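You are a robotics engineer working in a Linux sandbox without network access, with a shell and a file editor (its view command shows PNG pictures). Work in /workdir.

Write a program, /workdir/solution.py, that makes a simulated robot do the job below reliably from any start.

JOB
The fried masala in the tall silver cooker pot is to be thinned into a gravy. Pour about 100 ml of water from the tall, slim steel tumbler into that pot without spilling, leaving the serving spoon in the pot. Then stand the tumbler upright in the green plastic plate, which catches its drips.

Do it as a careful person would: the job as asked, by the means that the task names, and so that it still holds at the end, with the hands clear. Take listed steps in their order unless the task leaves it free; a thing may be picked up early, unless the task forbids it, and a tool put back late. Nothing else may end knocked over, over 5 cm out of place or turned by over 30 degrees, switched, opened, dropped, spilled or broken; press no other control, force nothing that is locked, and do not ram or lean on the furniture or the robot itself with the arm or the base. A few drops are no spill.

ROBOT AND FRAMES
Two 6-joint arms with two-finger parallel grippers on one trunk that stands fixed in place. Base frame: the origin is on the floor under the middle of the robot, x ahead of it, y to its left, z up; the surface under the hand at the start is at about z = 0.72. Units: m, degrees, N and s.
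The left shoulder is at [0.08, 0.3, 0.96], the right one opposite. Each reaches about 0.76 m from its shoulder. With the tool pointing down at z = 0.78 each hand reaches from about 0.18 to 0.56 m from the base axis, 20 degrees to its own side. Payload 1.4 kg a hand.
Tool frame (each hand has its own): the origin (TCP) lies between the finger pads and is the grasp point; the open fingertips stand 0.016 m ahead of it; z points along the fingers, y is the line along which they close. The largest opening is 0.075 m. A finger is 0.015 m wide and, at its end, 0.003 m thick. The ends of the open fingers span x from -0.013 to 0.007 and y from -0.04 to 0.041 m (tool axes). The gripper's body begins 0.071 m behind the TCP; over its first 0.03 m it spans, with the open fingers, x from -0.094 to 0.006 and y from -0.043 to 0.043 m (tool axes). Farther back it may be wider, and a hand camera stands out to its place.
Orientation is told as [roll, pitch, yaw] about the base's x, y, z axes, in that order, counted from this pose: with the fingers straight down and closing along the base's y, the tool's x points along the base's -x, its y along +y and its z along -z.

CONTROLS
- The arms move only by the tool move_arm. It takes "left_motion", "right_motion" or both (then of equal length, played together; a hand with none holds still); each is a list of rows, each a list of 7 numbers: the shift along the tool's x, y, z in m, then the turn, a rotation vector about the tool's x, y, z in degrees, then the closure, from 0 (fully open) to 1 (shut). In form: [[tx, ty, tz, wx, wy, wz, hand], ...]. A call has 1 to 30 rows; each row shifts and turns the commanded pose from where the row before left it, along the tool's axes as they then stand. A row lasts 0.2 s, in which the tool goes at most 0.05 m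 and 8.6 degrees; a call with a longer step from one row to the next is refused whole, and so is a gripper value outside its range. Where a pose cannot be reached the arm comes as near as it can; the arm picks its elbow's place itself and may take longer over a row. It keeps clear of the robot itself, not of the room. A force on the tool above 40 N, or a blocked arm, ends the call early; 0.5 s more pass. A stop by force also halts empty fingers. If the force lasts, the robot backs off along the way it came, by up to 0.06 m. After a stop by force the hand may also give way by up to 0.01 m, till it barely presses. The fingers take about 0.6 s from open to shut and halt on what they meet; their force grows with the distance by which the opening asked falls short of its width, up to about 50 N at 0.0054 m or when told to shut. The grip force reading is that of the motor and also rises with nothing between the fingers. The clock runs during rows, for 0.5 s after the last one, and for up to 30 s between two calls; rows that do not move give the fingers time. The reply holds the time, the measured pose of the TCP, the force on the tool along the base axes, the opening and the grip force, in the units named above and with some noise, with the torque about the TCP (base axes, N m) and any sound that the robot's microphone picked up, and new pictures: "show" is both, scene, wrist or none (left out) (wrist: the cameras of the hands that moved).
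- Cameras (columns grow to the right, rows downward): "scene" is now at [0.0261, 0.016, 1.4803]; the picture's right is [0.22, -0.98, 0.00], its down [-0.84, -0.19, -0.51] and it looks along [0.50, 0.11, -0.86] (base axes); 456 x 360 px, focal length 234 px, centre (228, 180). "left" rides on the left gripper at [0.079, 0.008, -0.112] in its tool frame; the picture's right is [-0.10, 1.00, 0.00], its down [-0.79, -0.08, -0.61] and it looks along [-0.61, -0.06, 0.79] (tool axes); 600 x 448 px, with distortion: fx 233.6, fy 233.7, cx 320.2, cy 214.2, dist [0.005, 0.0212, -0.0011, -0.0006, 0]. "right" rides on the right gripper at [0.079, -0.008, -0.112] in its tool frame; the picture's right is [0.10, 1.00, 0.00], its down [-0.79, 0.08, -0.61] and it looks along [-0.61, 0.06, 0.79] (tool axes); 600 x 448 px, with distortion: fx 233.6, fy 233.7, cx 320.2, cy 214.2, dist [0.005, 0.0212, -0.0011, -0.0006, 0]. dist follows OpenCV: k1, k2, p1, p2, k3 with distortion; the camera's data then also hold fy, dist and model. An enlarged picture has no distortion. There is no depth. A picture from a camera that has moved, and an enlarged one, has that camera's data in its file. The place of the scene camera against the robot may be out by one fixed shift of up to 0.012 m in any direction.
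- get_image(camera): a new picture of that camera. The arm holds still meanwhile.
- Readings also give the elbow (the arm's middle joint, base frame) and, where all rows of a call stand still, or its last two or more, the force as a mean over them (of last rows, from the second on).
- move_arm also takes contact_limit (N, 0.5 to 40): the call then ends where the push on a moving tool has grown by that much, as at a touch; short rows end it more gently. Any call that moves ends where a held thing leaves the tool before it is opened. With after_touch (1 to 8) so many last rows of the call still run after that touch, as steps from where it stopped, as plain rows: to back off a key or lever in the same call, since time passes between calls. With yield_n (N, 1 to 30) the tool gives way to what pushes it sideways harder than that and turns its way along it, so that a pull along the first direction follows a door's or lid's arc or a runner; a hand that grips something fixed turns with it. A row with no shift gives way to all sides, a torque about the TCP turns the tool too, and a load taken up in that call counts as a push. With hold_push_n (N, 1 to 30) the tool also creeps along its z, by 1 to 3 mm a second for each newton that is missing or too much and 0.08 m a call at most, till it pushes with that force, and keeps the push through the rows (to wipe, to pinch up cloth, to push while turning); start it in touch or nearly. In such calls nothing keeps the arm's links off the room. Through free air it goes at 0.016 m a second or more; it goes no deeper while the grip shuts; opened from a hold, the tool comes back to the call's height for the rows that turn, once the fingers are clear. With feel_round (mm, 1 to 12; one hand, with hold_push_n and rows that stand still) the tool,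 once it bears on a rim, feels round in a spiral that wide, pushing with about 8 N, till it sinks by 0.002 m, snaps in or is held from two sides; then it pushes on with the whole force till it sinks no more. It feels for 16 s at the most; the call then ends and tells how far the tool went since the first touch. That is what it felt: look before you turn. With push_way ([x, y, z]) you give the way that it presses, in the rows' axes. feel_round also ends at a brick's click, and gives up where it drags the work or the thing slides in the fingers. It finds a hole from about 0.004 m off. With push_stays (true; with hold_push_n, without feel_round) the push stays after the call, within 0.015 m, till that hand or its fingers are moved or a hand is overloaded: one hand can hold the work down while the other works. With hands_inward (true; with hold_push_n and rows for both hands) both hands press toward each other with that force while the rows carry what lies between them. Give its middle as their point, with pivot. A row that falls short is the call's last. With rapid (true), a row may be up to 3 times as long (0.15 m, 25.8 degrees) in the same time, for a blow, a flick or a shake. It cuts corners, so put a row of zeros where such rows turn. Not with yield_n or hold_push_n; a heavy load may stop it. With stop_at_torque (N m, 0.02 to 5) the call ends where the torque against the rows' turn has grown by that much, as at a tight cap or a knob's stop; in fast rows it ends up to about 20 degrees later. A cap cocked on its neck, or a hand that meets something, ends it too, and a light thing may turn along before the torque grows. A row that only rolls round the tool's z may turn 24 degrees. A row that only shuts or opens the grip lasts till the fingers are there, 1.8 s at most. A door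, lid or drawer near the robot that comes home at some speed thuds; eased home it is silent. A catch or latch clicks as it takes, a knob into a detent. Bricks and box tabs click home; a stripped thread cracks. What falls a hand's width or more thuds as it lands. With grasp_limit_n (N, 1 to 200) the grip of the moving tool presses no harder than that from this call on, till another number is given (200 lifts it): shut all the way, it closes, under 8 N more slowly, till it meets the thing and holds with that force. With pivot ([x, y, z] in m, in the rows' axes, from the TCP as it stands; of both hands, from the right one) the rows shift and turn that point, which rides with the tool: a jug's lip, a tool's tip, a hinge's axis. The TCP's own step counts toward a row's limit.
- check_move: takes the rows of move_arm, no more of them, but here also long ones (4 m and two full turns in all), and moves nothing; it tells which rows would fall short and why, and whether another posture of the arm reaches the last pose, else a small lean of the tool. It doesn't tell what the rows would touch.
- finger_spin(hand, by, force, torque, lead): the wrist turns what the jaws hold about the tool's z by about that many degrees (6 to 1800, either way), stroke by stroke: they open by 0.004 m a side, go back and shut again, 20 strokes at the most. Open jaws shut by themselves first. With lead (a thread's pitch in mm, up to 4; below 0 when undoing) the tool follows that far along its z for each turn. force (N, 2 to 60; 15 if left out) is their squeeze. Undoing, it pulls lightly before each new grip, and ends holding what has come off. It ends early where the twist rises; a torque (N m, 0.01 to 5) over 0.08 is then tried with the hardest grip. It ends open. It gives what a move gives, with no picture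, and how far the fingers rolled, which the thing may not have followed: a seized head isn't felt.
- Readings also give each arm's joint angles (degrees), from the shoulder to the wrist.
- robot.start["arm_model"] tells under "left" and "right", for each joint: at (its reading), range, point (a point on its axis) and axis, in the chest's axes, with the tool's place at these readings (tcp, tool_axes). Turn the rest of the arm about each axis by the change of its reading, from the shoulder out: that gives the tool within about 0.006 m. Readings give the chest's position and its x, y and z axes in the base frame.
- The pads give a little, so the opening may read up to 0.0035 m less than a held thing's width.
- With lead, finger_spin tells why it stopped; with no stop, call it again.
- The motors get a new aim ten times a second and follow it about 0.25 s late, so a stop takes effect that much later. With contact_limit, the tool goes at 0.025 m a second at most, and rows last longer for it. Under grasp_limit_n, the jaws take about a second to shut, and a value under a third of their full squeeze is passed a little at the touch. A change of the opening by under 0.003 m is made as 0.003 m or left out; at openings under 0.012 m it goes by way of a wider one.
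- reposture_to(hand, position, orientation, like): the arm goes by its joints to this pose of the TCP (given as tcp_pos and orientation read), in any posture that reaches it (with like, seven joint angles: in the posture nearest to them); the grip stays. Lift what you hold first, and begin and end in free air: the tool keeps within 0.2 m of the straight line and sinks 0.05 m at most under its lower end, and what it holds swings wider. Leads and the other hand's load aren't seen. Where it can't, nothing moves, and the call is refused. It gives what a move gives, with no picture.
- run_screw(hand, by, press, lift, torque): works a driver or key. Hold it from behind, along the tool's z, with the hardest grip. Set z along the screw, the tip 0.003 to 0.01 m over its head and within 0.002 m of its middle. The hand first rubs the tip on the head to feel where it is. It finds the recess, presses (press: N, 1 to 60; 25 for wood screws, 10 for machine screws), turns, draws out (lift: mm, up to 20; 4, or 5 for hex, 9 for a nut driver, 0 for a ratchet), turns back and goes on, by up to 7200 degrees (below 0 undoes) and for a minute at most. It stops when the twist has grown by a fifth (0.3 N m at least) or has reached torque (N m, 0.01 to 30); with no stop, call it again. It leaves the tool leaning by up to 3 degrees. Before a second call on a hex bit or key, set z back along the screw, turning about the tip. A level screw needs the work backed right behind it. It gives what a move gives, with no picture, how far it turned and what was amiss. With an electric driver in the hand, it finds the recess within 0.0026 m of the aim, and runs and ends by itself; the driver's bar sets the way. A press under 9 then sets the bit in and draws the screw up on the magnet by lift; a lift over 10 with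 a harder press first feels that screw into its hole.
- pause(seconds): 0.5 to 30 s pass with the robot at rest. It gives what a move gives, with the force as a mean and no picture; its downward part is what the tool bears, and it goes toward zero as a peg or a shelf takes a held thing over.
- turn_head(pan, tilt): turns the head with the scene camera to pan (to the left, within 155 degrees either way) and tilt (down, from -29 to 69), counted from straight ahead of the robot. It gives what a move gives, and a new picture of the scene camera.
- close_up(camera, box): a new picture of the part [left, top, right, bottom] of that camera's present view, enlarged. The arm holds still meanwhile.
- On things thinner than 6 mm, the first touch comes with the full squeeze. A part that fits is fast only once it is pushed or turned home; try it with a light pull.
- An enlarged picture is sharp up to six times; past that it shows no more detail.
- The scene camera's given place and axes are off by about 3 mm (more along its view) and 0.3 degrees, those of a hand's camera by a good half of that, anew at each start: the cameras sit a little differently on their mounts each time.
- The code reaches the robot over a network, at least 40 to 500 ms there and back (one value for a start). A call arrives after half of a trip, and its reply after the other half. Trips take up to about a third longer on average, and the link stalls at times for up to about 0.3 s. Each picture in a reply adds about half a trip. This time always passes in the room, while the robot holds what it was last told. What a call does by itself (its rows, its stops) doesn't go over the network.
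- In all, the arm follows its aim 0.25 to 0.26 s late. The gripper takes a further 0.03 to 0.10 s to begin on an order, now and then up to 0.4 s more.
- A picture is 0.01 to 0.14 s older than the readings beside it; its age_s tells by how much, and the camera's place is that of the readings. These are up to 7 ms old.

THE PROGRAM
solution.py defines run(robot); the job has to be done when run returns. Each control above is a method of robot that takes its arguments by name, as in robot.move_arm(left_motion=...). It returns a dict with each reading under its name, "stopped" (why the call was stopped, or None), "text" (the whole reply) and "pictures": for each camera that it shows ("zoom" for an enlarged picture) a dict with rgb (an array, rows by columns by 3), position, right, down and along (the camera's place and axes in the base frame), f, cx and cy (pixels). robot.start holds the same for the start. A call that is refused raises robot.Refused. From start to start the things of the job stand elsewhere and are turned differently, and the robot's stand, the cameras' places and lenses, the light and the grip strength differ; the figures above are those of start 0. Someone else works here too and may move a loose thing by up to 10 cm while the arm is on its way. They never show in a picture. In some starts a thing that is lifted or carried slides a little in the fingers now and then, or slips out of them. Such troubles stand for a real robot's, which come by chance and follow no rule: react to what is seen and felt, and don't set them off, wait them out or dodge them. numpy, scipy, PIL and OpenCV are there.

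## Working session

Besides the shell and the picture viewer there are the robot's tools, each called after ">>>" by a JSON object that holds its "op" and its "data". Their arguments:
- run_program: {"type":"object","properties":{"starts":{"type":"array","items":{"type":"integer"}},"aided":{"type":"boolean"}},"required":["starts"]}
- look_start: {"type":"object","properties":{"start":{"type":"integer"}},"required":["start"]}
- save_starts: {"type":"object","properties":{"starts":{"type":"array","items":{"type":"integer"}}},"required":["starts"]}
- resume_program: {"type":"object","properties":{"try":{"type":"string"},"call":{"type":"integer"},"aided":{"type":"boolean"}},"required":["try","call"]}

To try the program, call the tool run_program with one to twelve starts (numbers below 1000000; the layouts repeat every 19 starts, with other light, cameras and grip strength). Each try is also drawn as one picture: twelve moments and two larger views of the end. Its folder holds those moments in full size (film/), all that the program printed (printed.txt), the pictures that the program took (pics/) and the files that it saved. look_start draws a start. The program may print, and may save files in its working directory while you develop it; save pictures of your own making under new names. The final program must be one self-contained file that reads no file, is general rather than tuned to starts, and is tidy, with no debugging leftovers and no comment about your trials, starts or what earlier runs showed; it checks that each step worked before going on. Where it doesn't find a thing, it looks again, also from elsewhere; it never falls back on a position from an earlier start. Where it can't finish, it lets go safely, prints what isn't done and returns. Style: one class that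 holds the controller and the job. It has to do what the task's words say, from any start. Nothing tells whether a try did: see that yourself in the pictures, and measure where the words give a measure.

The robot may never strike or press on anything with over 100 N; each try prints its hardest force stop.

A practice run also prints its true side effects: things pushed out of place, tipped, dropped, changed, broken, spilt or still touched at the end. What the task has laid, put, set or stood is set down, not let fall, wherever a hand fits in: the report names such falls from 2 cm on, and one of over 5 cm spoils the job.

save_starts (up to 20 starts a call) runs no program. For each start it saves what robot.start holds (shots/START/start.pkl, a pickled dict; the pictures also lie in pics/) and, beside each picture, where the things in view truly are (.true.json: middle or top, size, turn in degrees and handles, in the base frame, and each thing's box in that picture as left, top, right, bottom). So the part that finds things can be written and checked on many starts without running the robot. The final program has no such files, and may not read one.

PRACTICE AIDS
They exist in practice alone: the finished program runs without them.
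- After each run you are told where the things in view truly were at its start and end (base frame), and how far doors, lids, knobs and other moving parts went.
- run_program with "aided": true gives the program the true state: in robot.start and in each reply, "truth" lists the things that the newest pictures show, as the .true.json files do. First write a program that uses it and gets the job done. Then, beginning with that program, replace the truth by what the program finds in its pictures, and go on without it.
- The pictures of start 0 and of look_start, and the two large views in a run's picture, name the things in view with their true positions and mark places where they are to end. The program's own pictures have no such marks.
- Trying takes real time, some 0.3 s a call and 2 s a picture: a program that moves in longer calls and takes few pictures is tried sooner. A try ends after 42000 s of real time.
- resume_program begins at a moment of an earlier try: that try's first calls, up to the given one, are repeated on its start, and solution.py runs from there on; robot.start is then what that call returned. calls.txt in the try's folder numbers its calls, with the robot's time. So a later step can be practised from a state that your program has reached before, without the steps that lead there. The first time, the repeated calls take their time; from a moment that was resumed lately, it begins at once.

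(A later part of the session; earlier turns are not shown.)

```bash
cd /workdir; ls; wc -l src/*.py; cat build.sh dev.py
```

```text
build.sh
dev.py
devbase.py
e1.py
e2.py
e3.py
e4.py
e5.py
kin.py
lib.py
mont.py
pics
runs
shots
solution.py
src
start0
t1.py
t10.py
t11.py
t12.py
t13.py
t14.py
t2.py
t3.py
t4.py
t5.py
t6.py
t7.py
t8.py
t9.py
vis.py
   68 src/00_head.py
  183 src/10_motion.py
  191 src/20_vision.py
   70 src/25_gauge.py
   86 src/30_plan.py
  297 src/50_job.py
  895 total
#!/bin/sh
# build.sh dev [True]  |  build.sh final
cd /workdir
if [ "$1" = final ]; then (cat src/*.py; printf '\n\ndef run(robot):\n    GravyJob(robot).run()\n') | grep -v 'self\.last = ' > solution.py
else (cat src/*.py; echo "TABLE = ${2:-False}"; cat dev.py) > solution.py; fi
python3 -c "import ast;ast.parse(open('/workdir/solution.py').read())"; wc -l solution.py

import pickle, traceback
np.set_printoptions(precision=4, suppress=True, linewidth=190)
_LOG = open('dev.txt', 'w')
def say(*a): _LOG.write(' '.join(map(str, a)) + '\n'); _LOG.flush()
class Logged(GravyJob):
    def __init__(s, robot):
        super().__init__(robot); s.log = []; s.tag = ''; s.T = {}
    def call(s, name, **kw):
        import sys
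        r = super().call(name, **kw)
        for t in r.get('truth') or []: s.T[t['name']] = t
        if r.get('stopped'): say('STOPPED', r['stopped'])
        if name == 'move_arm':
            extra = [l for l in r['text'].split('\n') if not l.startswith(('left_', 'right_', 'chest', 'head', 'time', 'left joints', 'right joints'))]
            if extra: say('   text:', extra)
        if r.get('pictures'):
            f = sys._getframe(1); names = []
            while f and len(names) < 4: names.append(f.f_code.co_name); f = f.f_back
            s.log.append(dict(tag=s.tag, via=names, cam=kw.get('camera'), pics=r['pictures'], truth=r.get('truth'), held=s.held, skew=s.skew,
                              read={k: v for k, v in s.state.items() if k not in ('pictures', 'truth', 'arm_model')}))
        return r
    def rep(s, tag, h='right'):
        p, R = s.pose(h); pa, Ra = s.forward(h, s.aim[h])[:2]
        say(f"{tag} t={s.state['time']} p={p} err={(1000*(p-pa)).round(1)} rot={Rotation.from_matrix(R@Ra.T).as_rotvec(degrees=True).round(1)} dq={(s.joints(h)-s.aim[h]).round(2)} q={s.joints(h).round()} w={s.state[h+'_gripper_width']}")
    def glide(s, hand, *a, **k):
        super().glide(hand, *a, **k); s.rep('  glide', hand)
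    def settle(s, hand, *a, **k):
        super().settle(hand, *a, **k); s.rep('  settle', hand)
    def search(s, name, middle, reach):
        r = super().search(name, middle, reach); say('search', name, np.round(middle, 3), r); return r
    def fit_outline(s, mouth, frame, spread):
        r = super().fit_outline(mouth, frame, spread); p, R = s.pose('right'); pic, b, w, (m, u) = s.last
        s.log[-1]['fit'] = (mouth, frame, spread, m, u, w)
        t = s.T.get('steel tumbler', {})
        say('outline', s.log[-1]['via'][3], 'd', (b[:3] * 1000).round(1), 'lean', b[3:].round(1), 'score', round(w, 2), 'tool', (R.T @ (m - p) * 1000).round(1), 'mouth', m, 'true', t.get('centre'), t.get('tilt'))
        return r
    def fit_rim(s, pic, mouth, frame, spread):
        m, w = super().fit_rim(pic, mouth, frame, spread); s.log[-1].update(m=mouth, frame=frame, rim=(m, w, spread))
        say('   rim', (frame.T @ (m - mouth) * 1000).round(1), round(w, 2)); return m, w
    def fit_water(s, pic, mouth, frame):
        ml, w = super().fit_water(pic, mouth, frame); s.log[-1].update(tag='g', water=(ml, w, s.last[1]))
        say('water', round(ml, 1), 'score', round(w, 2), 'eps', np.degrees(s.last[0][1:]).round(1), 'D', round(np.linalg.norm(mouth - pic['position']), 3), 'true tilt', s.T.get('steel tumbler', {}).get('tilt')); return ml, w
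    def tip(s, plan, goal):
        r = super().tip(plan, goal); say('tip goal', round(goal, 2), 'reached', round(r, 2)); return r
    def plan_pour(s):
        if TABLE: s.pot = np.array([0.55, 0.0])
        r = super().plan_pour(); say('plan', s.pot, r); return r
    def pot_moved(s): return False if TABLE else super().pot_moved()
    def let_go(s):
        say('LETGO', traceback.format_exc()[-400:]); super().let_go()
    def attempt(s, what, *steps):
        def wrap(f):
            def g():
                try: f()
                except Exception: say('TROUBLE', traceback.format_exc()[-900:]); raise
            return g
        return super().attempt(what, *map(wrap, steps))
    def save(s): pickle.dump(s.log, open('log.pkl', 'wb'))


def run(robot):
    J = Logged(robot)
    try: J.run()
    finally: J.save()
```

```bash
cd /workdir; cat src/00_head.py src/10_motion.py
```

```text
"""Pour about 100 ml from the steel tumbler into the cooker pot, then stand it in the plate.

The head camera finds pot, tumbler and plate. The right hand takes the tumbler from the side,
guided by its own camera, and pours in stages. Between the stages the left hand's camera looks
into the tumbler and measures the water that is left. Units: m, ml, N and degrees.
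"""
import cv2
import numpy as np
from scipy import ndimage, optimize
from scipy.spatial.transform import Rotation

UP = np.array([0.0, 0.0, 1.0])


class GravyJob:
    WANTED_ML = 100.0

    # The things: heights above the floor and sizes.
    TABLE_Z = 0.72
    POT_RIM_Z, POT_RIM_R, POT_OUTER_R = 0.855, 0.1035, 0.113
    PLATE_RIM_Z, PLATE_FLOOR_Z, PLATE_R = 0.739, 0.724, 0.08
    HEIGHT, RIM_R, RIM_LINE_R = 0.128, 0.033, 0.0326
    OUTSIDE = ([0.0, 0.004, 0.012, 0.124, 0.128], [0.033, 0.0315, 0.0303, 0.028, 0.0265])
    INSIDE = ([0.0, 0.004, 0.012, 0.122], [0.0325, 0.0305, 0.02915, 0.0259])
    EMPTY_WEIGHT = 0.75

    # The head camera: pan and tilt of its views; middle and half size of the area searched.
    HEAD_VIEWS = ((0, 52), (14, 58), (-16, 50))
    WORK_AREA = ((0.56, 0.0), (0.26, 0.46))

    # The grip: how far under the rim and short of the axis, and the fingers' slope.
    GRIP_DEPTH, GRIP_SHORT, GRIP_SLOPE = 0.056, 0.004, 21.0
    # The hand's ways to and from a standing tumbler, as (back, up, slope) from the grip.
    APPROACH = ((0.075, 0.14, 40), (0.07, 0.01, GRIP_SLOPE), (0.0, 0.0, GRIP_SLOPE))
    RETREAT = ((0.03, 0.008, 26), (0.07, 0.03, 40), (0.075, 0.14, 45))
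    CARRY_Z = 0.965

    # Pouring: tilts from upright, and about how much further than level with the lip water needs.
    GAUGE_TILT, MAX_TILT, CLING = 45.0, 87.0, 4.0

    # The arms: joint stiffness (N m per degree), friction (as a lag in degrees), working ranges.
    JOINTS = [0, 1, 3, 4, 5, 6]
    STIFFNESS = np.radians([80.0, 80.0, 80.0, 10.0, 10.0, 10.0])
    FRICTION = np.array([0.15, 0.6, 0.3, 0.25, 0.2, 0.1])
    EASY_RANGE = np.array([[-120, 120], [-60, 100], [27, 168], [-82, 82], [12, 168], [-110, 110]])
    TOOL_DOWN = np.diag([-1.0, 1.0, -1.0])
    LEFT_CAMERA = np.array([0.079, 0.008, -0.112])

    def __init__(self, robot):
        self.robot = robot
        self.state = robot.start
        self.chest = np.array(robot.start["chest position"])
        self.model = robot.start["arm_model"]
        hands = ("left", "right")
        self.aim = {h: self.joints(h) for h in hands}
        self.sent = {h: self.forward(h, self.aim[h])[:2] for h in hands}
        self.heading = {h: np.zeros(6) for h in hands}
        self.trim = {h: np.zeros(6) for h in hands}
        self.closure = {h: 0.0 for h in hands}
        self.load = {h: 0.0 for h in hands}
        self.first_pose = {h: self.pose(h) for h in hands}
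        self.view = None
        self.pot = self.plate = self.station = None
        self.shift, self.skew = np.zeros(2), np.eye(3)
        self.held = None
        self.table_z = self.TABLE_Z
        self.full = self.left = None

    # ------------------------------------------------------------------ geometry

    @staticmethod
    def turn(axis, degrees):
        return cv2.Rodrigues(np.asarray(axis, float) * np.radians(degrees))[0]

    @staticmethod
    def unit(v):
        return v / np.linalg.norm(v, axis=-1, keepdims=True)

    @staticmethod
    def level(azimuth):
        return np.array([np.cos(np.radians(azimuth)), np.sin(np.radians(azimuth)), 0.0])

    @staticmethod
    def angle(a, b):
        return np.degrees(np.arctan2(np.linalg.norm(np.cross(a, b)), np.dot(a, b)))

    def sideways(self, azimuth, slope):
        """Tool axes with the fingers along an azimuth, sloping down and closing on the level."""
        return self.turn(UP, azimuth) @ self.turn([0, 1, 0], slope - 90) @ self.TOOL_DOWN

    def bearing(self, point):
        """Azimuth of a point as seen from the right arm's base."""
        dx, dy = (np.asarray(point)[:2] - self.chest[:2] - self.model["right"]["point"][0][:2])
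        return np.degrees(np.arctan2(dy, dx))

    # ---------------------------------------------------------------- kinematics

    def joints(self, hand):
        return np.array(self.state[hand + "_joint angles"], float)[self.JOINTS]

    def pose(self, hand):
        angles = Rotation.from_euler("xyz", self.state[hand + "_orientation"], degrees=True)
        return np.array(self.state[hand + "_tcp_pos"]), angles.as_matrix() @ self.TOOL_DOWN

    def forward(self, hand, q):
        """TCP, tool axes and Jacobian at these joint angles."""
        arm = self.model[hand]
        rot, shift, points, axes = np.eye(3), self.chest.copy(), [], []
        for j, value in zip(self.JOINTS, q):
            point, axis = np.array(arm["point"][j]), self.unit(np.array(arm["axis"][j]))
            points.append(rot @ point + shift)
            axes.append(rot @ axis)
            rot = rot @ self.turn(axis, value - arm["at"][j])
            shift = points[-1] - rot @ point
        tcp = rot @ arm["tcp"] + shift
        u, _, v = np.linalg.svd(rot @ np.transpose(arm["tool_axes"]))
        axes = np.array(axes)
        return tcp, u @ v, np.vstack([np.cross(axes, tcp - np.array(points)).T, axes.T])

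    def inverse(self, hand, pos, axes, seed=None, slack=0.0):
        """Joint angles for a pose inside the working ranges (widened by slack), or None."""
        low, high = self.EASY_RANGE[:, 0] - slack, self.EASY_RANGE[:, 1] + slack
        q = np.clip(self.aim[hand] if seed is None else seed, low, high)
        weight = np.array([1, 1, 1, 0.2, 0.2, 0.2])
        for _ in range(25):
            tcp, now, jacobian = self.forward(hand, q)
            miss = weight * np.r_[pos - tcp, Rotation.from_matrix(axes @ now.T).as_rotvec()]
            if np.linalg.norm(miss) < 1e-4:
                return q
            jacobian = jacobian * weight[:, None]
            step = np.linalg.solve(jacobian.T @ jacobian + 1e-5 * np.eye(6), jacobian.T @ miss)
            q = np.clip(q + np.degrees(step * min(1.0, 0.4 / np.abs(step).max())), low, high)
        return None

    def reachable(self, hand, poses):
        q = None
        for pos, axes in poses:
            q = self.inverse(hand, pos, axes, q)
            if q is None:
                return False
        return True

    # -------------------------------------------------------------------- motion

    def call(self, name, **arguments):
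        reply = getattr(self.robot, name)(**arguments)
        if "right_tcp_pos" in reply:
            self.state = reply
        return reply

    def command(self, hand, q):
        """The pose to ask for so that the soft joints come to rest at q."""
        sag = self.load[hand] * self.forward(hand, q)[2][2] / self.STIFFNESS
        lead = sag + self.FRICTION * self.heading[hand] + self.trim[hand]
        return self.forward(hand, q + lead)[:2]

    def rows(self, hand, path):
        rows = []
        for q in path:
            self.heading[hand] = np.clip(self.heading[hand] + (q - self.aim[hand]) / 0.2, -1, 1)
            self.aim[hand] = q
            (old, old_axes), (new, new_axes) = self.sent[hand], self.command(hand, q)
            spin = Rotation.from_matrix(old_axes.T @ new_axes).as_rotvec(degrees=True)
            parts = 1 + int(max(np.linalg.norm(new - old) / 0.048, np.linalg.norm(spin) / 8.3))
            for k in range(parts):
                frame = old_axes @ self.turn(spin, k / parts)
                step = np.r_[frame.T @ (new - old), spin] / parts
                rows.append([*map(float, step), self.closure[hand]])
            self.sent[hand] = new, new_axes
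        return rows

    def play(self, paths, **options):
        """Run joint paths; False if the robot ended the motion early."""
        rows = {hand: self.rows(hand, path) for hand, path in paths.items()}
        count = max(map(len, rows.values()))
        for hand, some in rows.items():
            some += [[0.0] * 6 + [self.closure[hand]]] * (count - len(some))
        for first in range(0, count, 30):
            motions = {hand + "_motion": some[first:first + 30] for hand, some in rows.items()}
            reply = self.call("move_arm", **motions, **options)
            if reply["stopped"] or "out of reach" in reply["text"]:
                for hand in paths:
                    self.aim[hand], self.trim[hand] = self.joints(hand), np.zeros(6)
                    self.heading[hand] = np.zeros(6)
                    self.sent[hand] = self.command(hand, self.aim[hand])
                return False
        return True

    def paced(self, hand, keys, speed, spin):
        """Resample a joint path into rows of 0.2 s that start and end gently."""
        keys = np.array([self.aim[hand], *keys])
        poses = [self.forward(hand, q) for q in keys]
        spans = [max(np.linalg.norm(b[0] - a[0]) / speed,
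                     np.degrees(Rotation.from_matrix(b[1] @ a[1].T).magnitude()) / spin, 1e-6)
                 for a, b in zip(poses, poses[1:])]
        clock = np.r_[0, np.cumsum(spans)]
        count = max(2, int(np.ceil(clock[-1] / 0.2 * 1.4)))
        pace = np.minimum(1, np.minimum(np.arange(count) + 0.5, count - 0.5 - np.arange(count))
                          / (0.28 * count))
        times = clock[-1] * np.cumsum(pace) / pace.sum()
        return list(np.transpose([np.interp(times, clock, column) for column in keys.T]))

    def glide(self, hand, poses, speed=0.12, spin=25.0, **options):
        """Move the TCP on straight lines through these poses."""
        q, keys = self.aim[hand], []
        pos, axes = self.forward(hand, q)[:2]
        for goal, goal_axes in poses:
            swing = Rotation.from_matrix(goal_axes @ axes.T).as_rotvec(degrees=True)
            count = 1 + int(max(np.linalg.norm(goal - pos) / 0.02, np.linalg.norm(swing) / 6))
            for t in np.arange(1, count + 1) / count:
                found = self.inverse(hand, pos + t * (goal - pos), self.turn(swing, t) @ axes, q, 6)
                if found is not None:
                    q = found
                    keys.append(q)
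            if found is None:
                raise RuntimeError(f"a pose is out of the {hand} arm's reach")
            pos, axes = goal, goal_axes
        path = self.paced(hand, keys, speed, spin)
        if not self.play({hand: path}, **options):
            raise RuntimeError(f"the {hand} arm was stopped on its way")

    def swing(self, goals, speed=0.16, spin=30.0):
        """Move empty hands joint by joint to these joint angles."""
        paths = {hand: self.paced(hand, np.linspace(self.aim[hand], q, 12)[1:], speed, spin)
                 for hand, q in goals.items()}
        if not self.play(paths):
            raise RuntimeError("an arm was stopped on its way")

    def settle(self, hand, tolerance=0.002, rounds=2):
        """Trim the command until the readings agree with the aim."""
        for _ in range(rounds):
            miss = self.aim[hand] - self.joints(hand)
            offset = self.forward(hand, self.aim[hand])[2] @ np.radians(miss)
            if np.linalg.norm(offset * [1, 1, 1, 0.2, 0.2, 0.2]) < tolerance:
                break
            off = np.abs(miss) > 0.12
            self.trim[hand] += np.where(off, np.clip(miss, -2, 2), 0)
            self.heading[hand] = np.where(off, np.sign(miss), self.heading[hand])
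            self.play({hand: [self.aim[hand]] * 2})

    def set_load(self, weight):
        """Let the right arm's command take up or give off a weight without moving."""
        path = []
        for self.load["right"] in np.linspace(self.load["right"], weight, 4)[1:]:
            path += self.rows("right", [self.aim["right"]])
        self.call("move_arm", right_motion=path)

    def set_fingers(self, hand, closure, **options):
        self.closure[hand] = closure
        self.play({hand: [self.aim[hand]] * 4}, **options)
```

```bash
cd /workdir; cat src/20_vision.py src/25_gauge.py
```

```text
    # ------------------------------------------------------------------ pictures

    @staticmethod
    def project(picture, points):
        offset = np.asarray(points) - picture["position"]
        depth = np.maximum(offset @ picture["along"], 1e-4)
        x, y = offset @ picture["right"] / depth, offset @ picture["down"] / depth
        if picture.get("dist") is not None:
            k1, k2, p1, p2, k3 = picture["dist"]
            r2 = x * x + y * y
            gain = 1 + r2 * (k1 + r2 * (k2 + r2 * k3))
            x, y = (x * gain + 2 * p1 * x * y + p2 * (r2 + 2 * x * x),
                    y * gain + 2 * p2 * x * y + p1 * (r2 + 2 * y * y))
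        return np.stack([picture["cx"] + picture["f"] * x,
                         picture["cy"] + (picture.get("fy") or picture["f"]) * y], axis=-1)

    @staticmethod
    def sample(image, pixels):
        """The image's values at these pixels; not a number outside it."""
        places = [pixels[..., 1] - 0.5, pixels[..., 0] - 0.5]
        return ndimage.map_coordinates(image, places, order=1, mode="constant", cval=np.nan)

    @staticmethod
    def brightness(picture, blur):
        gray = picture["rgb"].astype(np.float32).mean(axis=2)
        return np.log(ndimage.gaussian_filter(gray, blur) + 12)

    @staticmethod
    def greenness(picture):
        """1 where the picture is clearly greener than its middling colour, else 0."""
        rgb = ndimage.gaussian_filter(picture["rgb"].astype(np.float32), (0.7, 0.7, 0))
        red, green, blue = np.moveaxis(rgb, 2, 0)
        index = (green - np.maximum(red, blue)) / (green + 30)
        return np.clip((index - np.percentile(index, 30) - 0.1) / 0.08, 0, 1)

    @staticmethod
    def edges(image, blurs):
        """For each blur, arrows across the sharp edges toward their bright side; shading is left out."""
        image = np.sqrt(image.astype(np.float32) + 30)
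        fine, coarse = (np.array(np.gradient(ndimage.gaussian_filter(image, s))[::-1]) for s in (0.7, 3.5))
        strength = np.hypot(*fine) + 1e-6
        sharp = np.maximum(strength - 1.6 * np.maximum((fine * coarse).sum(axis=0), 0) / strength, 0)
        arrows = fine / strength * sharp ** 2 / (sharp ** 2 + (0.08 + 2 * np.median(sharp)) ** 2)
        return {blur: ndimage.gaussian_filter(arrows, (0, blur, blur)) * np.hypot(blur, 1) for blur in blurs}

    def contrast(self, picture, arrows, points, outside):
        """How clear an edge runs along an outline: about 1 if brighter outside, -1 if inside."""
        pixels = self.project(picture, points)
        outward = self.unit(self.project(picture, outside) - pixels)
        return np.nan_to_num(sum(self.sample(arrows[k], pixels) * outward[..., k] for k in (0, 1)))

    @staticmethod
    def evolve(score, spread, scales):
        """The parameters, about zero, with the best score; coarse scales first."""
        random = np.random.default_rng(0)
        guesses, jitter = np.zeros((1, len(spread))), np.array(spread)
        for scale in scales:
            def worth(some):
                return score(some, scale) - 0.004 * ((some / spread) ** 2).sum(axis=1)
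            pool = [guesses] + [random.choice(guesses, 2000) + random.normal(size=(2000, len(spread)))
                                * jitter * share for share in (1.2, 1.2, 1, 1, 1, 0.7, 0.7, 0.4)]
            scores = np.concatenate([worth(some) for some in pool])
            keep = np.argsort(-scores)[:150]
            guesses, scores, jitter = np.vstack(pool)[keep], scores[keep], jitter * 0.2
            for _ in range(40):
                a, b, c = random.choice(guesses, (3, len(guesses)))
                trials = np.where(random.random((len(a), 1)) < 0.5, a, guesses)
                trials = trials + random.uniform(0.1, 0.7, (len(a), 1)) * (b - c)
                trial_scores = worth(trials)
                better = trial_scores > scores
                guesses[better], scores[better] = trials[better], trial_scores[better]
        return guesses[scores.argmax()], scores.max()

    def zoom(self, camera, point, radius):
        """An enlarged picture that just holds a ball of this radius."""
        view = self.view
        if camera != "scene":
            view = self.robot.start["pictures"][camera]
            (pos, axes), (first_pos, first_axes) = self.pose(camera), self.first_pose[camera]
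            point = first_pos + first_axes @ axes.T @ (point - pos)
        size = np.array(view["rgb"].shape[1::-1])
        span = view["f"] * radius / ((point - view["position"]) @ view["along"])
        half = size * np.clip(span / size[1], 1 / 12, 0.5)
        middle = np.clip(self.project(view, point), half, size - half)
        box = [round(float(v)) for v in (*(middle - half), *(middle + half))]
        return self.call("close_up", camera=camera, box=box)["pictures"]["zoom"]

    # ------------------------------------------------ finding with the head camera

    def rings(self, picture, image, middles, height, radii):
        """The image along level circles about each of these middles."""
        ring = np.array([self.level(a) for a in np.arange(48) * 7.5])
        middles = np.c_[middles, np.full(len(middles), height)][:, None]
        return [self.sample(image, self.project(picture, middles + r * ring)) for r in radii]

    def pot_score(self, picture, middles, close):
        """How much of the pot's thin bright rim shows about each middle."""
        radii = self.POT_RIM_R + np.array([-0.0115, 0, 0.0145])
        inner, rim, outer = self.rings(picture, self.brightness(picture, 0.7), middles,
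                                       self.POT_RIM_Z, radii)
        return np.nan_to_num(np.clip((rim - np.maximum(inner, outer)) / 0.3, 0, 1)).mean(axis=1)

    def plate_score(self, picture, middles, close):
        """How much of the plate's green edge shows about each middle."""
        inner, outer = self.rings(picture, self.greenness(picture), middles, self.PLATE_RIM_Z,
                                  self.PLATE_R + np.array([-0.004, 0.004]))
        return np.nan_to_num(inner - outer).mean(axis=1)

    def tumbler_score(self, picture, middles, close):
        """How much a dark mouth in a thin bright rim shows about each middle."""
        radii = (0.0275, 0.032, 0.0365) if close else (0.024, 0.0315, 0.038)
        inner, rim, outer = self.rings(picture, self.brightness(picture, 0.6 * close), middles,
                                       self.TABLE_Z + self.HEIGHT, radii)
        if close:
            score = np.clip((rim - np.maximum(inner, outer)) / 0.5, 0, 1)
        else:
            score = (2 * np.clip((rim - inner) / 0.6, 0, 1) + np.clip((outer - inner) / 0.4, -0.5, 1)
                     + np.clip((rim - outer) / 0.15, 0, 1)) / 4
        return np.nan_to_num(score).mean(axis=1)

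    @staticmethod
    def best_places(score, middle, reach, step, count=1):
        """The best separate peaks of a score over a patch of the table, with their scores."""
        spans = [m + np.arange(-r, r + step / 2, step) for m, r in zip(middle, reach)]
        places = np.stack(np.meshgrid(*spans), axis=-1).reshape(-1, 2)
        scores, peaks = score(places), []
        for _ in range(count):
            top = scores.max()
            near = np.linalg.norm(places - places[scores.argmax()], axis=1) < 0.02
            weights = near * np.clip(scores - top + 0.04, 0, None)
            peaks.append((weights @ places / weights.sum(), top))
            scores[near] = -1
        return peaks

    def search(self, name, middle, reach):
        """A thing's middle on this patch of the table as the head camera has it, or None."""
        score, height, radius, step, least = {
            "pot": (self.pot_score, self.POT_RIM_Z, self.POT_OUTER_R, 0.005, 0.45),
            "plate": (self.plate_score, self.PLATE_RIM_Z, self.PLATE_R, 0.005, 0.4),
            "tumbler": (self.tumbler_score, self.TABLE_Z + self.HEIGHT, self.RIM_R, 0.003, 0.33)}[name]
        wide = self.zoom("scene", np.r_[middle, height], reach[0] + radius)
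        for place, _ in self.best_places(lambda m: score(wide, m, False), middle, reach, step, 4):
            close = self.zoom("scene", np.r_[place, height], 1.3 * radius + 0.02)
            (place, worth), = self.best_places(lambda m: score(close, m, True), place,
                                               (2.5 * step,) * 2, step / 5)
            if worth > least:
                return place
        return None

    # ---------------------------------------- the tumbler in the right hand's camera

    def outline(self, eye, mouths, axes):
        """The tumbler's outline seen from the side, as points and points just outside them."""
        mouths, axes = mouths[:, None], axes[:, None]
        toward = eye - mouths
        toward = toward - (toward * axes).sum(axis=-1, keepdims=True) * axes
        distance = np.linalg.norm(toward, axis=-1)
        toward, beside = self.unit(toward), np.cross(axes, self.unit(toward))
        wall, arc = np.linspace(0.003, self.HEIGHT - 0.006, 24), np.linspace(-0.9, 0.9, 14)
        depth = np.r_[wall, wall, 0 * arc, 0 * arc + self.HEIGHT]
        share = np.r_[0 * wall + 1, 0 * wall - 1, arc, arc]
        radius = np.interp(depth, *self.OUTSIDE)
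        angle = (share * np.arccos(np.minimum(radius / distance, 1)))[..., None]
        outward = np.cos(angle) * toward + np.sin(angle) * beside
        points = mouths - depth[:, None] * axes + radius[:, None] * outward
        lengthwise = np.r_[0 * wall, 0 * wall, 0 * arc + 1, 0 * arc - 1][:, None]
        away = np.where(lengthwise == 0, outward, lengthwise * axes + np.sin(angle) * beside * 0.5)
        return points, points + 0.001 * away, depth

    def fit_outline(self, mouth, frame, spread):
        """The tumbler's mouth and axis as the right camera has them, or None.

        The spread tells how far off the guess may be: along the frame's axes, then in degrees
        about its level ones.
        """
        picture = self.zoom("right", mouth - 0.06 * frame[:, 2], 0.088 + 1.5 * spread[2])
        edges = self.edges(picture["rgb"].mean(axis=2), (4.0, 1.8, 0.8))

        def places(guesses):
            axes = Rotation.from_rotvec(guesses[:, 3:] @ frame.T[:2], degrees=True).apply(frame[:, 2])
            return mouth + guesses[:, :3] @ frame.T + self.GRIP_DEPTH * (axes - frame[:, 2]), axes

        def score(guesses, blur):
            points, outside, depth = self.outline(picture["position"], *places(guesses))
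            edge = self.contrast(picture, edges[blur], points, outside)
            return np.maximum(edge, np.where(depth < 0.02, 0, -0.8) * edge).mean(axis=1)

        best, worth = self.evolve(score, np.array(spread), edges)
        self.last = picture, best, worth, [value[0] for value in places(best[None])]
        return [value[0] for value in places(best[None])] if worth > 0.25 else None

    # ------------------------------------------ the water in the left hand's camera

    def water_ml(self, depth, slope):
        """The water under a surface that meets the axis at this depth and has this slope."""
        depths = np.linspace(0, self.INSIDE[0][-1], 500)
        radii = np.interp(depths, *self.INSIDE)
        edge = np.clip((depth - depths) / slope / radii, -1, 1)
        areas = radii ** 2 * (np.arccos(edge) - edge * np.sqrt(1 - edge ** 2))
        return 1e6 * areas.mean() * depths[-1]

    def kept_ml(self, tilt):
        """The most that the tumbler holds at this tilt."""
        slope = np.tan(np.radians(tilt))
        return self.water_ml(min(d + r * slope for d, r in zip(*self.INSIDE)), slope)

    def tilt_keeping(self, ml):
        tilts = np.arange(89.5, 10, -0.5)
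        return float(np.interp(ml, [self.kept_ml(t) for t in tilts], tilts))

    def fit_rim(self, picture, mouth, frame, spread):
        """The middle of the mouth, from the bright line round its dark inside, and the score."""
        ring = np.array([self.level(a) for a in np.arange(72) * 5.0]) @ frame.T
        scales = (0.0016, 0.0007) if spread > 0.005 else (0.0007, 0.0004)
        pixel = np.linalg.norm(mouth - picture["position"]) / picture["f"]
        images = {scale: self.brightness(picture, 0.4 * scale / pixel) for scale in scales}

        def score(guesses, scale):
            middles = mouth + (guesses * [1, 1, 1.3] @ frame.T)[:, None]
            dark, inner, rim, outer = (
                self.sample(images[scale], self.project(picture, middles + r * ring))
                for r in self.RIM_LINE_R + np.array([-0.0045, -scale, 0, scale]))
            parts = np.tanh((rim - dark) / 0.5) + np.tanh((rim - inner) / 0.25) + np.tanh((rim - outer) / 0.25)
            return np.nan_to_num(parts).mean(axis=1) / 3

        best, worth = self.evolve(score, np.full(3, spread), scales)
        return mouth + frame @ (best * [1, 1, 1.3]), worth

    def waterline(self, depth, slope):
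        """The water's edge in the tumbler's axes, as points and points just outside them."""
        ring = np.array([self.level(a)[:2] for a in np.arange(72) * 5.0])
        depths, floor = depth[:, None], self.INSIDE[0][-1]
        for _ in range(3):
            radii = np.interp(depths, *self.INSIDE)
            depths = depth[:, None] - radii * (ring @ slope)
        on_floor = np.maximum(depths - floor, 0)[..., None]
        flat = radii[..., None] * ring + on_floor * slope / (slope @ slope)
        outward = np.where(on_floor > 0, -self.unit(slope), ring)
        heights = -np.minimum(depths, floor)[..., None]
        return [np.concatenate([flat + gap * outward, heights], axis=-1) for gap in (0, 0.001)]

    def fit_water(self, picture, mouth, frame):
        """The water in the tumbler, from its sharp bluish patch on the dark steel, and the score."""
        edges = self.edges(picture["rgb"][..., 2], (2.5, 0.8))
        slope = -frame[2, :2] / frame[2, 2]

        def depth(guesses):
            return np.clip(0.085 + guesses[:, 0], 0.025, 0.13)

        def edge(guesses):
            frames = frame @ Rotation.from_rotvec(guesses[:, 1:] @ np.eye(3)[:2]).as_matrix()
            return [mouth + points @ frames.transpose(0, 2, 1)
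                    for points in self.waterline(depth(guesses), slope)]

        def score(guesses, blur):
            return -self.contrast(picture, edges[blur], *edge(guesses)).mean(axis=1)

        best, worth = self.evolve(score, np.array([0.025, 0.06, 0.06]), edges)
        self.last = best, edge(best[None])[0], depth(best[None])[0], slope
        return self.water_ml(depth(best[None])[0], np.linalg.norm(slope)), worth
```

```bash
cd /workdir; cat src/30_plan.py src/50_job.py
```

```text
    # ------------------------------------------------------------------ planning

    def hand_points(self):
        """Corners of the open gripper, its wrist and its camera, in tool axes."""
        boxes = [((-0.013, 0.007), 0.042, (0.016, 0.0)), ((-0.035, 0.008), 0.05, (-0.03, -0.03)),
                 ((-0.07, 0.01), 0.06, (-0.06, -0.071)), ((-0.094, 0.006), 0.05, (-0.071, -0.1)),
                 ((-0.09, 0.0), 0.04, (-0.15, -0.22)), ((0.065, 0.095), 0.016, (-0.1, -0.13))]
        return np.array([(x, s * y, z) for xs, y, zs in boxes for x in xs for s in (-1, 0, 1)
                         for z in zs])

    def tumbler_points(self):
        """Points on the tumbler's wall, from the middle of its mouth, with z along its axis."""
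        return np.array([self.RIM_R * self.level(a) - depth * UP for a in range(0, 360, 30)
                         for depth in np.linspace(0, self.HEIGHT, 9)])

    def clearance(self, pos, axes, plate=None):
        """Least distance from the hand to the pot and, if given, to the plate."""
        points = pos + self.hand_points() @ axes.T
        things = [(self.pot, self.POT_OUTER_R, self.POT_RIM_Z)]
        if plate is not None:
            things.append((plate, self.PLATE_R, self.PLATE_RIM_Z))
        return min(np.maximum(np.linalg.norm(points[:, :2] - middle, axis=1) - radius,
                              points[:, 2] - top).min() for middle, radius, top in things)

    def way(self, mouth, azimuth, steps):
        """The TCP's poses beside a standing tumbler, for steps of (back, up, slope)."""
        return [(mouth + (up - self.GRIP_DEPTH) * UP - (back + self.GRIP_SHORT) * self.level(azimuth),
                 self.sideways(azimuth, slope) @ self.skew.T) for back, up, slope in steps]

    def side_azimuth(self, mouth, steps, plate=None):
        """The azimuth from which the hand takes these steps best."""
        best = None
        for swing in (0, -12, 12, -25, 25, -40, 40, -55, 55):
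            azimuth = self.bearing(mouth) + swing
            poses = self.way(mouth, azimuth, steps)
            worth = min(0.03, *(self.clearance(*pose, plate) for pose in poses)) - abs(swing) * 1e-4
            if (best is None or worth > best[0]) and self.reachable("right", poses):
                best = worth, azimuth
        if best is None:
            raise RuntimeError("the right arm cannot reach that place from the side")
        return best[1]

    def holding(self, frame, mouth):
        """The TCP's pose that gives the held tumbler these axes and this middle of its mouth."""
        mouth_in_tool, frame_in_tool = self.held
        axes = frame @ frame_in_tool.T
        return mouth - axes @ mouth_in_tool, axes

    def tilted(self, plan, tilt):
        """The TCP's pose with the tumbler tilted, its lip over the pot and all clear of the rim."""
        spout = self.turn(UP, plan["azimuth"]) @ self.turn([1, 0, 0], -tilt)
        frame = spout @ self.turn(UP, plan["twist"])
        back = np.interp(tilt, [0, self.GAUGE_TILT, 60], [plan["back"] + 0.08, plan["back"], 0])
        lip = np.r_[self.pot + plan["offset"], 0.0] - back * self.level(self.bearing(self.pot))
        mouth = lip - self.RIM_R * spout[:, 1]
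        pos, axes = self.holding(frame, mouth)
        points = np.vstack([mouth + self.tumbler_points() @ frame.T,
                            pos + self.hand_points() @ axes.T])
        beyond = np.linalg.norm(points[:, :2] - self.pot, axis=1) - self.POT_OUTER_R - 0.012
        rise = self.POT_RIM_Z + 0.022 - (points[:, 2] + 1.5 * np.maximum(beyond, 0)).min()
        return pos + rise * UP, axes

    def plan_pour(self):
        """Put the lip as near the pot's middle as the arm's reach allows."""
        bearing = self.bearing(self.pot)
        out, across = self.level(bearing)[:2], self.level(bearing + 90)[:2]
        tilts = (self.MAX_TILT, 75, 66, 60, 52, self.GAUGE_TILT, 30, 15, 0)
        for near, twist in ((0.02, 15), (0.03, 12), (0.04, 10), (0.05, 8), (0.055, 4), (0.062, 0), (0.07, 0)):
            for back in (0.0, 0.02, 0.04):
                for swing in (5, 14, 22):
                    plan = {"azimuth": bearing + swing, "twist": twist, "back": back,
                            "offset": -near * out - 0.012 * across}
                    if self.reachable("right", (self.tilted(plan, t) for t in tilts)):
                        return plan
        raise RuntimeError("the pot is out of the right arm's reach")

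    def watch_joints(self, mouth, axis, ahead, distance):
        """Left arm angles with its camera on the tumbler's axis and its fingers aside, or None."""
        for droop in (20, 30, 10, 0):
            sight = self.unit(np.array([-0.33, np.tan(np.radians(droop)), 1.0]))
            axes = Rotation.align_vectors([-axis, -ahead], [sight, [1, 0, 0]],
                                          weights=[np.inf, 1])[0].as_matrix()
            q = self.inverse("left", mouth + distance * axis - axes @ self.LEFT_CAMERA, axes)
            if q is not None:
                return q
        return None

    # ------------------------------------------------------------ looking around

    def parked(self, hand):
        """Joint angles that leave the head camera a clear view of the table."""
        if hand == "left":
            return self.inverse(hand, np.array([0.33, 0.5, 1.02]), self.sideways(35, 60))
        return self.inverse(hand, np.array([0.45, -0.47, 0.99]), self.sideways(-22, 45))

    def park(self):
        poses = {hand: self.pose(hand) for hand in self.aim}
        self.swing({hand: self.inverse(hand, pos + 0.07 * UP, axes, slack=6)
                    for hand, (pos, axes) in poses.items()})
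        self.swing({hand: self.parked(hand) for hand in poses})
        self.turn_head(*self.HEAD_VIEWS[0])

    def turn_head(self, pan, tilt):
        self.view = self.call("turn_head", pan=pan, tilt=tilt)["pictures"]["scene"]

    def find(self, name, last=None):
        """A thing's middle: sought about its last place, then all over the table in other views."""
        if last is not None:
            place = self.search(name, last - self.shift, (0.125, 0.125))
            if place is not None:
                return place + self.shift
        for k, view in enumerate(self.HEAD_VIEWS):
            if k:
                self.turn_head(*view)
            place = self.search(name, *self.WORK_AREA)
            if place is not None:
                break
        if k:
            self.turn_head(*self.HEAD_VIEWS[0])
        if place is None:
            raise RuntimeError(f"the {name} was not found")
        return place + self.shift

    # -------------------------------------------------------- taking the tumbler

    def gripping(self):
        return self.closure["right"] > 0 and 0.048 < self.state["right_gripper_width"] < 0.069

    def in_hand(self):
        """The held tumbler's mouth and axes."""
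        pos, axes = self.pose("right")
        return pos + axes @ self.held[0], axes @ self.held[1]

    def sight_standing(self, spread, level=False):
        """Correct the station by the right camera; the upright tumbler shows the hand's skew."""
        (mouth, azimuth), (pos, axes) = self.station, self.pose("right")
        to_seen = axes @ self.skew.T @ axes.T
        seen = self.fit_outline(pos + to_seen @ (mouth - pos), to_seen @ self.turn(UP, azimuth), spread)
        if seen is None:
            raise RuntimeError("the hand's camera does not show the tumbler where it was")
        if level:
            self.skew = Rotation.align_vectors([axes.T @ UP], [axes.T @ seen[1]])[0].as_matrix()
        middle = pos + axes @ self.skew @ axes.T @ (seen[0] - self.GRIP_DEPTH * seen[1] - pos)
        self.station = middle + self.GRIP_DEPTH * UP, azimuth

    def sight_held(self):
        """Check that the tumbler is still held, and measure how it now sits in the fingers."""
        if not self.gripping():
            raise RuntimeError("the tumbler is no longer in the fingers")
        (mouth, frame), (pos, axes) = self.held, self.pose("right")
        axes = axes @ self.skew.T
        seen = self.fit_outline(pos + axes @ mouth, axes @ frame, (0.002, 0.0015, 0.008, 0.7, 2.5))
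        if seen is not None:
            lean = Rotation.align_vectors([axes.T @ seen[1]], [frame[:, 2]])[0].as_matrix()
            self.held = axes.T @ (seen[0] - pos), lean @ frame

    def hover_by_tumbler(self):
        """Bring the open hand over its way in, following the tumbler if it is moved meanwhile."""
        self.shift, self.skew = np.zeros(2), np.eye(3)
        self.pot, self.plate = self.find("pot"), self.find("plate")
        place = self.find("tumbler")
        for _ in range(3):
            mouth = np.r_[place, self.TABLE_Z + self.HEIGHT]
            self.station = mouth, self.side_azimuth(mouth, self.APPROACH, self.plate)
            self.swing({"right": self.inverse("right", *self.way(*self.station, self.APPROACH)[0], slack=6)})
            now = self.search("tumbler", place, (0.125, 0.125))
            if now is None or np.linalg.norm(now - place) < 0.006:
                return place
            place = now
        raise RuntimeError("the tumbler does not stay in one place")

    def grasp(self):
        place = self.hover_by_tumbler()
        self.glide("right", self.way(*self.station, self.APPROACH[1:2]))
        for back, spread in ((0.048, (0.012, 0.012, 0.008, 3.0, 3.0)), (0.022, (0.004, 0.005, 0.003, 1.5, 1.5)),
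                             (0.0, (0.002, 0.003, 0.002, 1.0, 1.0))):
            self.settle("right")
            self.sight_standing(spread, level=back > 0)
            self.glide("right", self.way(*self.station, [(back, 0, self.GRIP_SLOPE)]), speed=0.04)
        self.settle("right")
        self.sight_standing((0.0015, 0.002, 0.0015, 1.0, 1.0))
        self.set_fingers("right", 1.0, grasp_limit_n=40)
        if not self.gripping():
            raise RuntimeError("the fingers did not close on the tumbler")
        (mouth, azimuth), (pos, axes) = self.station, self.pose("right")
        self.held = axes.T @ (mouth - pos), axes.T @ self.turn(UP, azimuth)
        self.table_z = mouth[2] - self.HEIGHT
        if np.linalg.norm(mouth[:2] - place) < 0.03:
            self.shift = mouth[:2] - place
            self.pot, self.plate = self.pot + self.shift, self.plate + self.shift
        self.set_load(self.weight())
        self.glide("right", [(pos + 0.03 * UP, axes)], speed=0.04)
        self.sight_held()
        self.glide("right", [(np.r_[pos[:2], self.CARRY_Z], axes)])

    def take_tumbler(self):
        for tries_left in (3, 2, 1, 0):
            try:
                return self.grasp()
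            except RuntimeError:
                self.let_go()
                if not tries_left:
                    raise

    # ------------------------------------------------------------------- pouring

    def weight(self):
        return self.EMPTY_WEIGHT + 0.0098 * (150 if self.left is None else self.left)

    def tilt(self):
        return self.angle(self.in_hand()[1][:, 2], UP)

    def tilt_to(self, plan, goal, spin=15.0):
        now = self.tilt()
        tilts = np.linspace(now, goal, 2 + int(abs(goal - now) / 8))[1:]
        self.glide("right", [self.tilted(plan, t) for t in tilts], spin=spin)

    def move_over_pot(self):
        """Bring the tumbler to its gauging tilt over the pot as it stands now; gives the plan."""
        self.pot = self.find("pot", self.pot)
        for _ in range(3):
            plan = self.plan_pour()
            self.glide("right", [self.tilted(plan, min(self.tilt(), self.GAUGE_TILT))])
            self.tilt_to(plan, self.GAUGE_TILT, spin=25)
            if not self.pot_moved():
                return plan
        raise RuntimeError("the pot does not stay in one place")

    def pot_moved(self):
        now = self.find("pot", self.pot)
        moved = np.linalg.norm(now - self.pot) > 0.008
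        if moved:
            self.pot = now
        return moved

    def gauge(self, plan, expected=None):
        """The water in the tumbler; an unclear or unexpected reading is taken again."""
        self.closure["left"], readings = 1.0, []
        for distance in (0.21, 0.17, 0.25):
            mouth, frame = self.in_hand()
            q = self.watch_joints(mouth, frame[:, 2], self.level(plan["azimuth"]), distance)
            if q is None:
                continue
            self.swing({"left": q})
            self.call("pause", seconds=1.0)
            mouth, frame = self.in_hand()
            mouth = self.fit_rim(self.zoom("left", mouth, 0.075), mouth, frame, 0.013)[0]
            picture = self.zoom("left", mouth, 0.043)
            mouth, rim_worth = self.fit_rim(picture, mouth, frame, 0.002)
            ml, water_worth = self.fit_water(picture, mouth, frame)
            if rim_worth > 0.35 and water_worth > 0.3:
                if water_worth > 0.5 and expected is not None and abs(ml - expected) < 15:
                    return ml
                agreeing = [other for other in readings if abs(other - ml) < 6]
                if agreeing:
                    return float(np.mean(agreeing + [ml]))
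                readings.append(ml)
        raise RuntimeError("the water in the tumbler cannot be measured")

    def tip(self, plan, goal):
        """Tilt slowly to this angle, let the water run and tilt back; gives the angle reached."""
        self.tilt_to(plan, self.tilt_keeping(self.left))
        asked = goal - 0.3
        for _ in range(3):
            self.tilt_to(plan, asked, spin=3.0)
            if self.tilt() > goal - 0.2:
                break
            asked += goal - self.tilt()
        self.call("pause", seconds=4.0)
        reached = self.tilt()
        self.tilt_to(plan, self.GAUGE_TILT)
        return reached

    def pour(self):
        """Pour in stages; each reading shows how much further the tumbler has to tilt."""
        plan = self.move_over_pot()
        self.full = self.left = self.gauge(plan)
        cling = self.CLING
        for share in (0.65, 1.0, 1.0, 1.0, 1.0):
            missing = self.WANTED_ML - (self.full - self.left)
            if missing < 5:
                break
            self.sight_held()
            if self.pot_moved():
                self.swing({"left": self.parked("left")})
                plan = self.move_over_pot()
            wanted = self.left - share * missing
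            reached = self.tip(plan, min(self.tilt_keeping(wanted) + cling, self.MAX_TILT))
            before, self.left = self.left, self.gauge(plan, wanted)
            self.load["right"] = self.weight()
            cling = reached - self.tilt_keeping(self.left) if before - self.left > 3 else cling + 1.5
        if abs(self.full - self.left - self.WANTED_ML) > 15:
            raise RuntimeError(f"{self.full - self.left:.0f} ml were poured")

    # ------------------------------------------------------ setting the tumbler down

    def carry_to(self, place, floor_z):
        """Bring the tumbler upright, high above a place, then near it."""
        mouth = np.r_[place, floor_z + self.HEIGHT]
        self.station = mouth, self.side_azimuth(mouth, self.APPROACH[-1:] + self.RETREAT)
        pos, axes = self.holding(self.turn(UP, self.station[1]), mouth)
        self.glide("right", [(np.r_[pos[:2], self.CARRY_Z], axes), (pos + 0.04 * UP, axes)])
        self.settle("right")
        self.sight_held()

    def lower(self):
        """Lower the tumbler at the station until the hand no longer follows its aim."""
        pos, axes = self.holding(self.turn(UP, self.station[1]), self.station[0])
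        lags = []
        for height in np.arange(0.02, -0.035, -0.004):
            self.glide("right", [(pos + height * UP, axes)], speed=0.025)
            lags.append(self.pose("right")[0][2] - pos[2] - height)
            if lags[-1] > min(lags) + 0.007:
                return
        raise RuntimeError("the tumbler did not touch down")

    def upright(self):
        """Take the left hand away and raise the tumbler, upright, clear of the pot."""
        self.swing({"left": self.parked("left")})
        (pos, axes), frame = self.pose("right"), self.in_hand()[1]
        upright = Rotation.align_vectors([UP], [frame[:, 2]])[0].as_matrix() @ axes
        back = 0.06 * self.level(self.bearing(pos)) if self.tilt() > 20 else 0.0
        self.glide("right", [(np.r_[pos[:2], self.CARRY_Z + 0.01] - back, upright)])

    def let_go(self):
        """Open the right hand, after setting down what it holds, and park it."""
        if self.gripping() and self.pose("right")[0][2] > self.station[0][2] - self.GRIP_DEPTH + 0.02:
            self.upright()
            self.carry_to(self.station[0][:2], self.station[0][2] - self.HEIGHT)
            self.lower()
        self.release()

    def release(self):
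        self.aim["right"], self.heading["right"] = self.joints("right"), np.zeros(6)
        self.set_load(0.0)
        self.set_fingers("right", 0.0)
        pos = self.pose("right")[0]
        if pos[2] < 0.9:
            mouth, azimuth = self.station
            back = (mouth - pos) @ self.level(azimuth) - self.GRIP_SHORT
            if back < 0.02:
                mouth = pos + self.GRIP_DEPTH * UP + self.GRIP_SHORT * self.level(azimuth)
            self.glide("right", self.way(mouth, azimuth, [s for s in self.RETREAT if s[0] > min(back, 0.06)]),
                       speed=0.07)
        self.swing({"right": self.parked("right")})

    def stand_in_plate(self):
        for _ in range(3):
            if not self.gripping():
                self.take_tumbler()
            self.upright()
            self.plate = self.find("plate", self.plate)
            self.carry_to(self.plate, self.table_z + self.PLATE_FLOOR_Z - self.TABLE_Z)
            now = self.search("plate", self.plate - self.shift, (0.02, 0.02))
            if now is None or np.linalg.norm(now + self.shift - self.plate) > 0.008:
                continue
            self.lower()
            self.release()
            self.plate = self.find("plate", self.plate)
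            if np.linalg.norm(self.find("tumbler", self.plate) - self.plate) < 0.028:
                return
        raise RuntimeError("it was not seen standing in the plate")

    # ------------------------------------------------------------------- the job

    def attempt(self, what, *steps):
        try:
            for step in steps:
                step()
        except (RuntimeError, self.robot.Refused) as trouble:
            print(f"Not done: {what} ({trouble}).")
            return False
        return True

    def run(self):
        if not self.attempt("the whole job", self.park, self.take_tumbler):
            return
        if self.attempt("pouring about 100 ml into the pot", self.pour):
            print(f"Poured {self.full - self.left:.0f} ml into the pot.")
        if self.attempt("standing the tumbler in the plate", self.stand_in_plate):
            print("The tumbler stands in the plate.")
        else:
            self.attempt("putting the tumbler down", self.let_go)
```

```bash
cd /workdir; ./build.sh dev; cat lib.py mont.py; ls runs
```

```text
961 solution.py
import pickle,time,types,glob
exec(''.join(open(f).read() for f in sorted(glob.glob('/workdir/src/*.py'))))
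np.set_printoptions(precision=3,suppress=True,linewidth=190)
from mont import mont
def job(n=0):
    return GravyJob(types.SimpleNamespace(start=pickle.load(open(f'/workdir/shots/{n}/start.pkl','rb'))))
def load(pat): return pickle.load(open(glob.glob(f'/workdir/runs/{pat}/log.pkl')[0],'rb'))
def draw(pic,pts,col=(0,0,255),im=None,k=1):
    if im is None: im=cv2.resize(np.ascontiguousarray(pic['rgb'][...,::-1]),None,fx=k,fy=k,interpolation=cv2.INTER_CUBIC)
    for u,v in GravyJob.project(pic,pts).reshape(-1,2)*k:
        if np.isfinite(u+v) and abs(u)+abs(v)<1e4: cv2.circle(im,(int(u*16-8),int(v*16-8)),14,col,-1,cv2.LINE_AA,4)
    return im
import sys, cv2, numpy as np
def mont(files, out, cols=3, scale=1.0, label=True, gamma=None):
    ims=[]
    for f in files:
        im=cv2.imread(f) if isinstance(f,str) else f
        if gamma: im=(255*(im/255.)**gamma).astype(np.uint8)
        im=cv2.resize(im,None,fx=scale,fy=scale,interpolation=cv2.INTER_AREA if scale<1 else cv2.INTER_CUBIC)
        if label and isinstance(f,str):
            t='/'.join(f.split('/')[-3::2]); cv2.putText(im,t,(3,12),0,0.42,(0,0,0),3); cv2.putText(im,t,(3,12),0,0.42,(0,255,255),1)
        ims.append(im)
    h=max(i.shape[0] for i in ims); w=max(i.shape[1] for i in ims)
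    cols=min(cols,len(ims)); rows=(len(ims)+cols-1)//cols
    M=np.zeros((rows*h,cols*w,3),np.uint8)
    for k,i in enumerate(ims): M[k//cols*h:k//cols*h+i.shape[0],k%cols*w:k%cols*w+i.shape[1]]=i
    cv2.imwrite(out,M)
if __name__=='__main__':
    mont(sys.argv[4:],sys.argv[1],int(sys.argv[2]),float(sys.argv[3]))
002_start0
003_start0
004_start3
005_start0
005_start1
005_start2
005_start3
005_start4
005_start5
005_start6
005_start7
005_start8
005_start9
006_start10
006_start11
006_start12
006_start13
006_start14
006_start15
006_start16
006_start17
006_start18
007_start0
007_start3
008_start1
008_start2
008_start4
```

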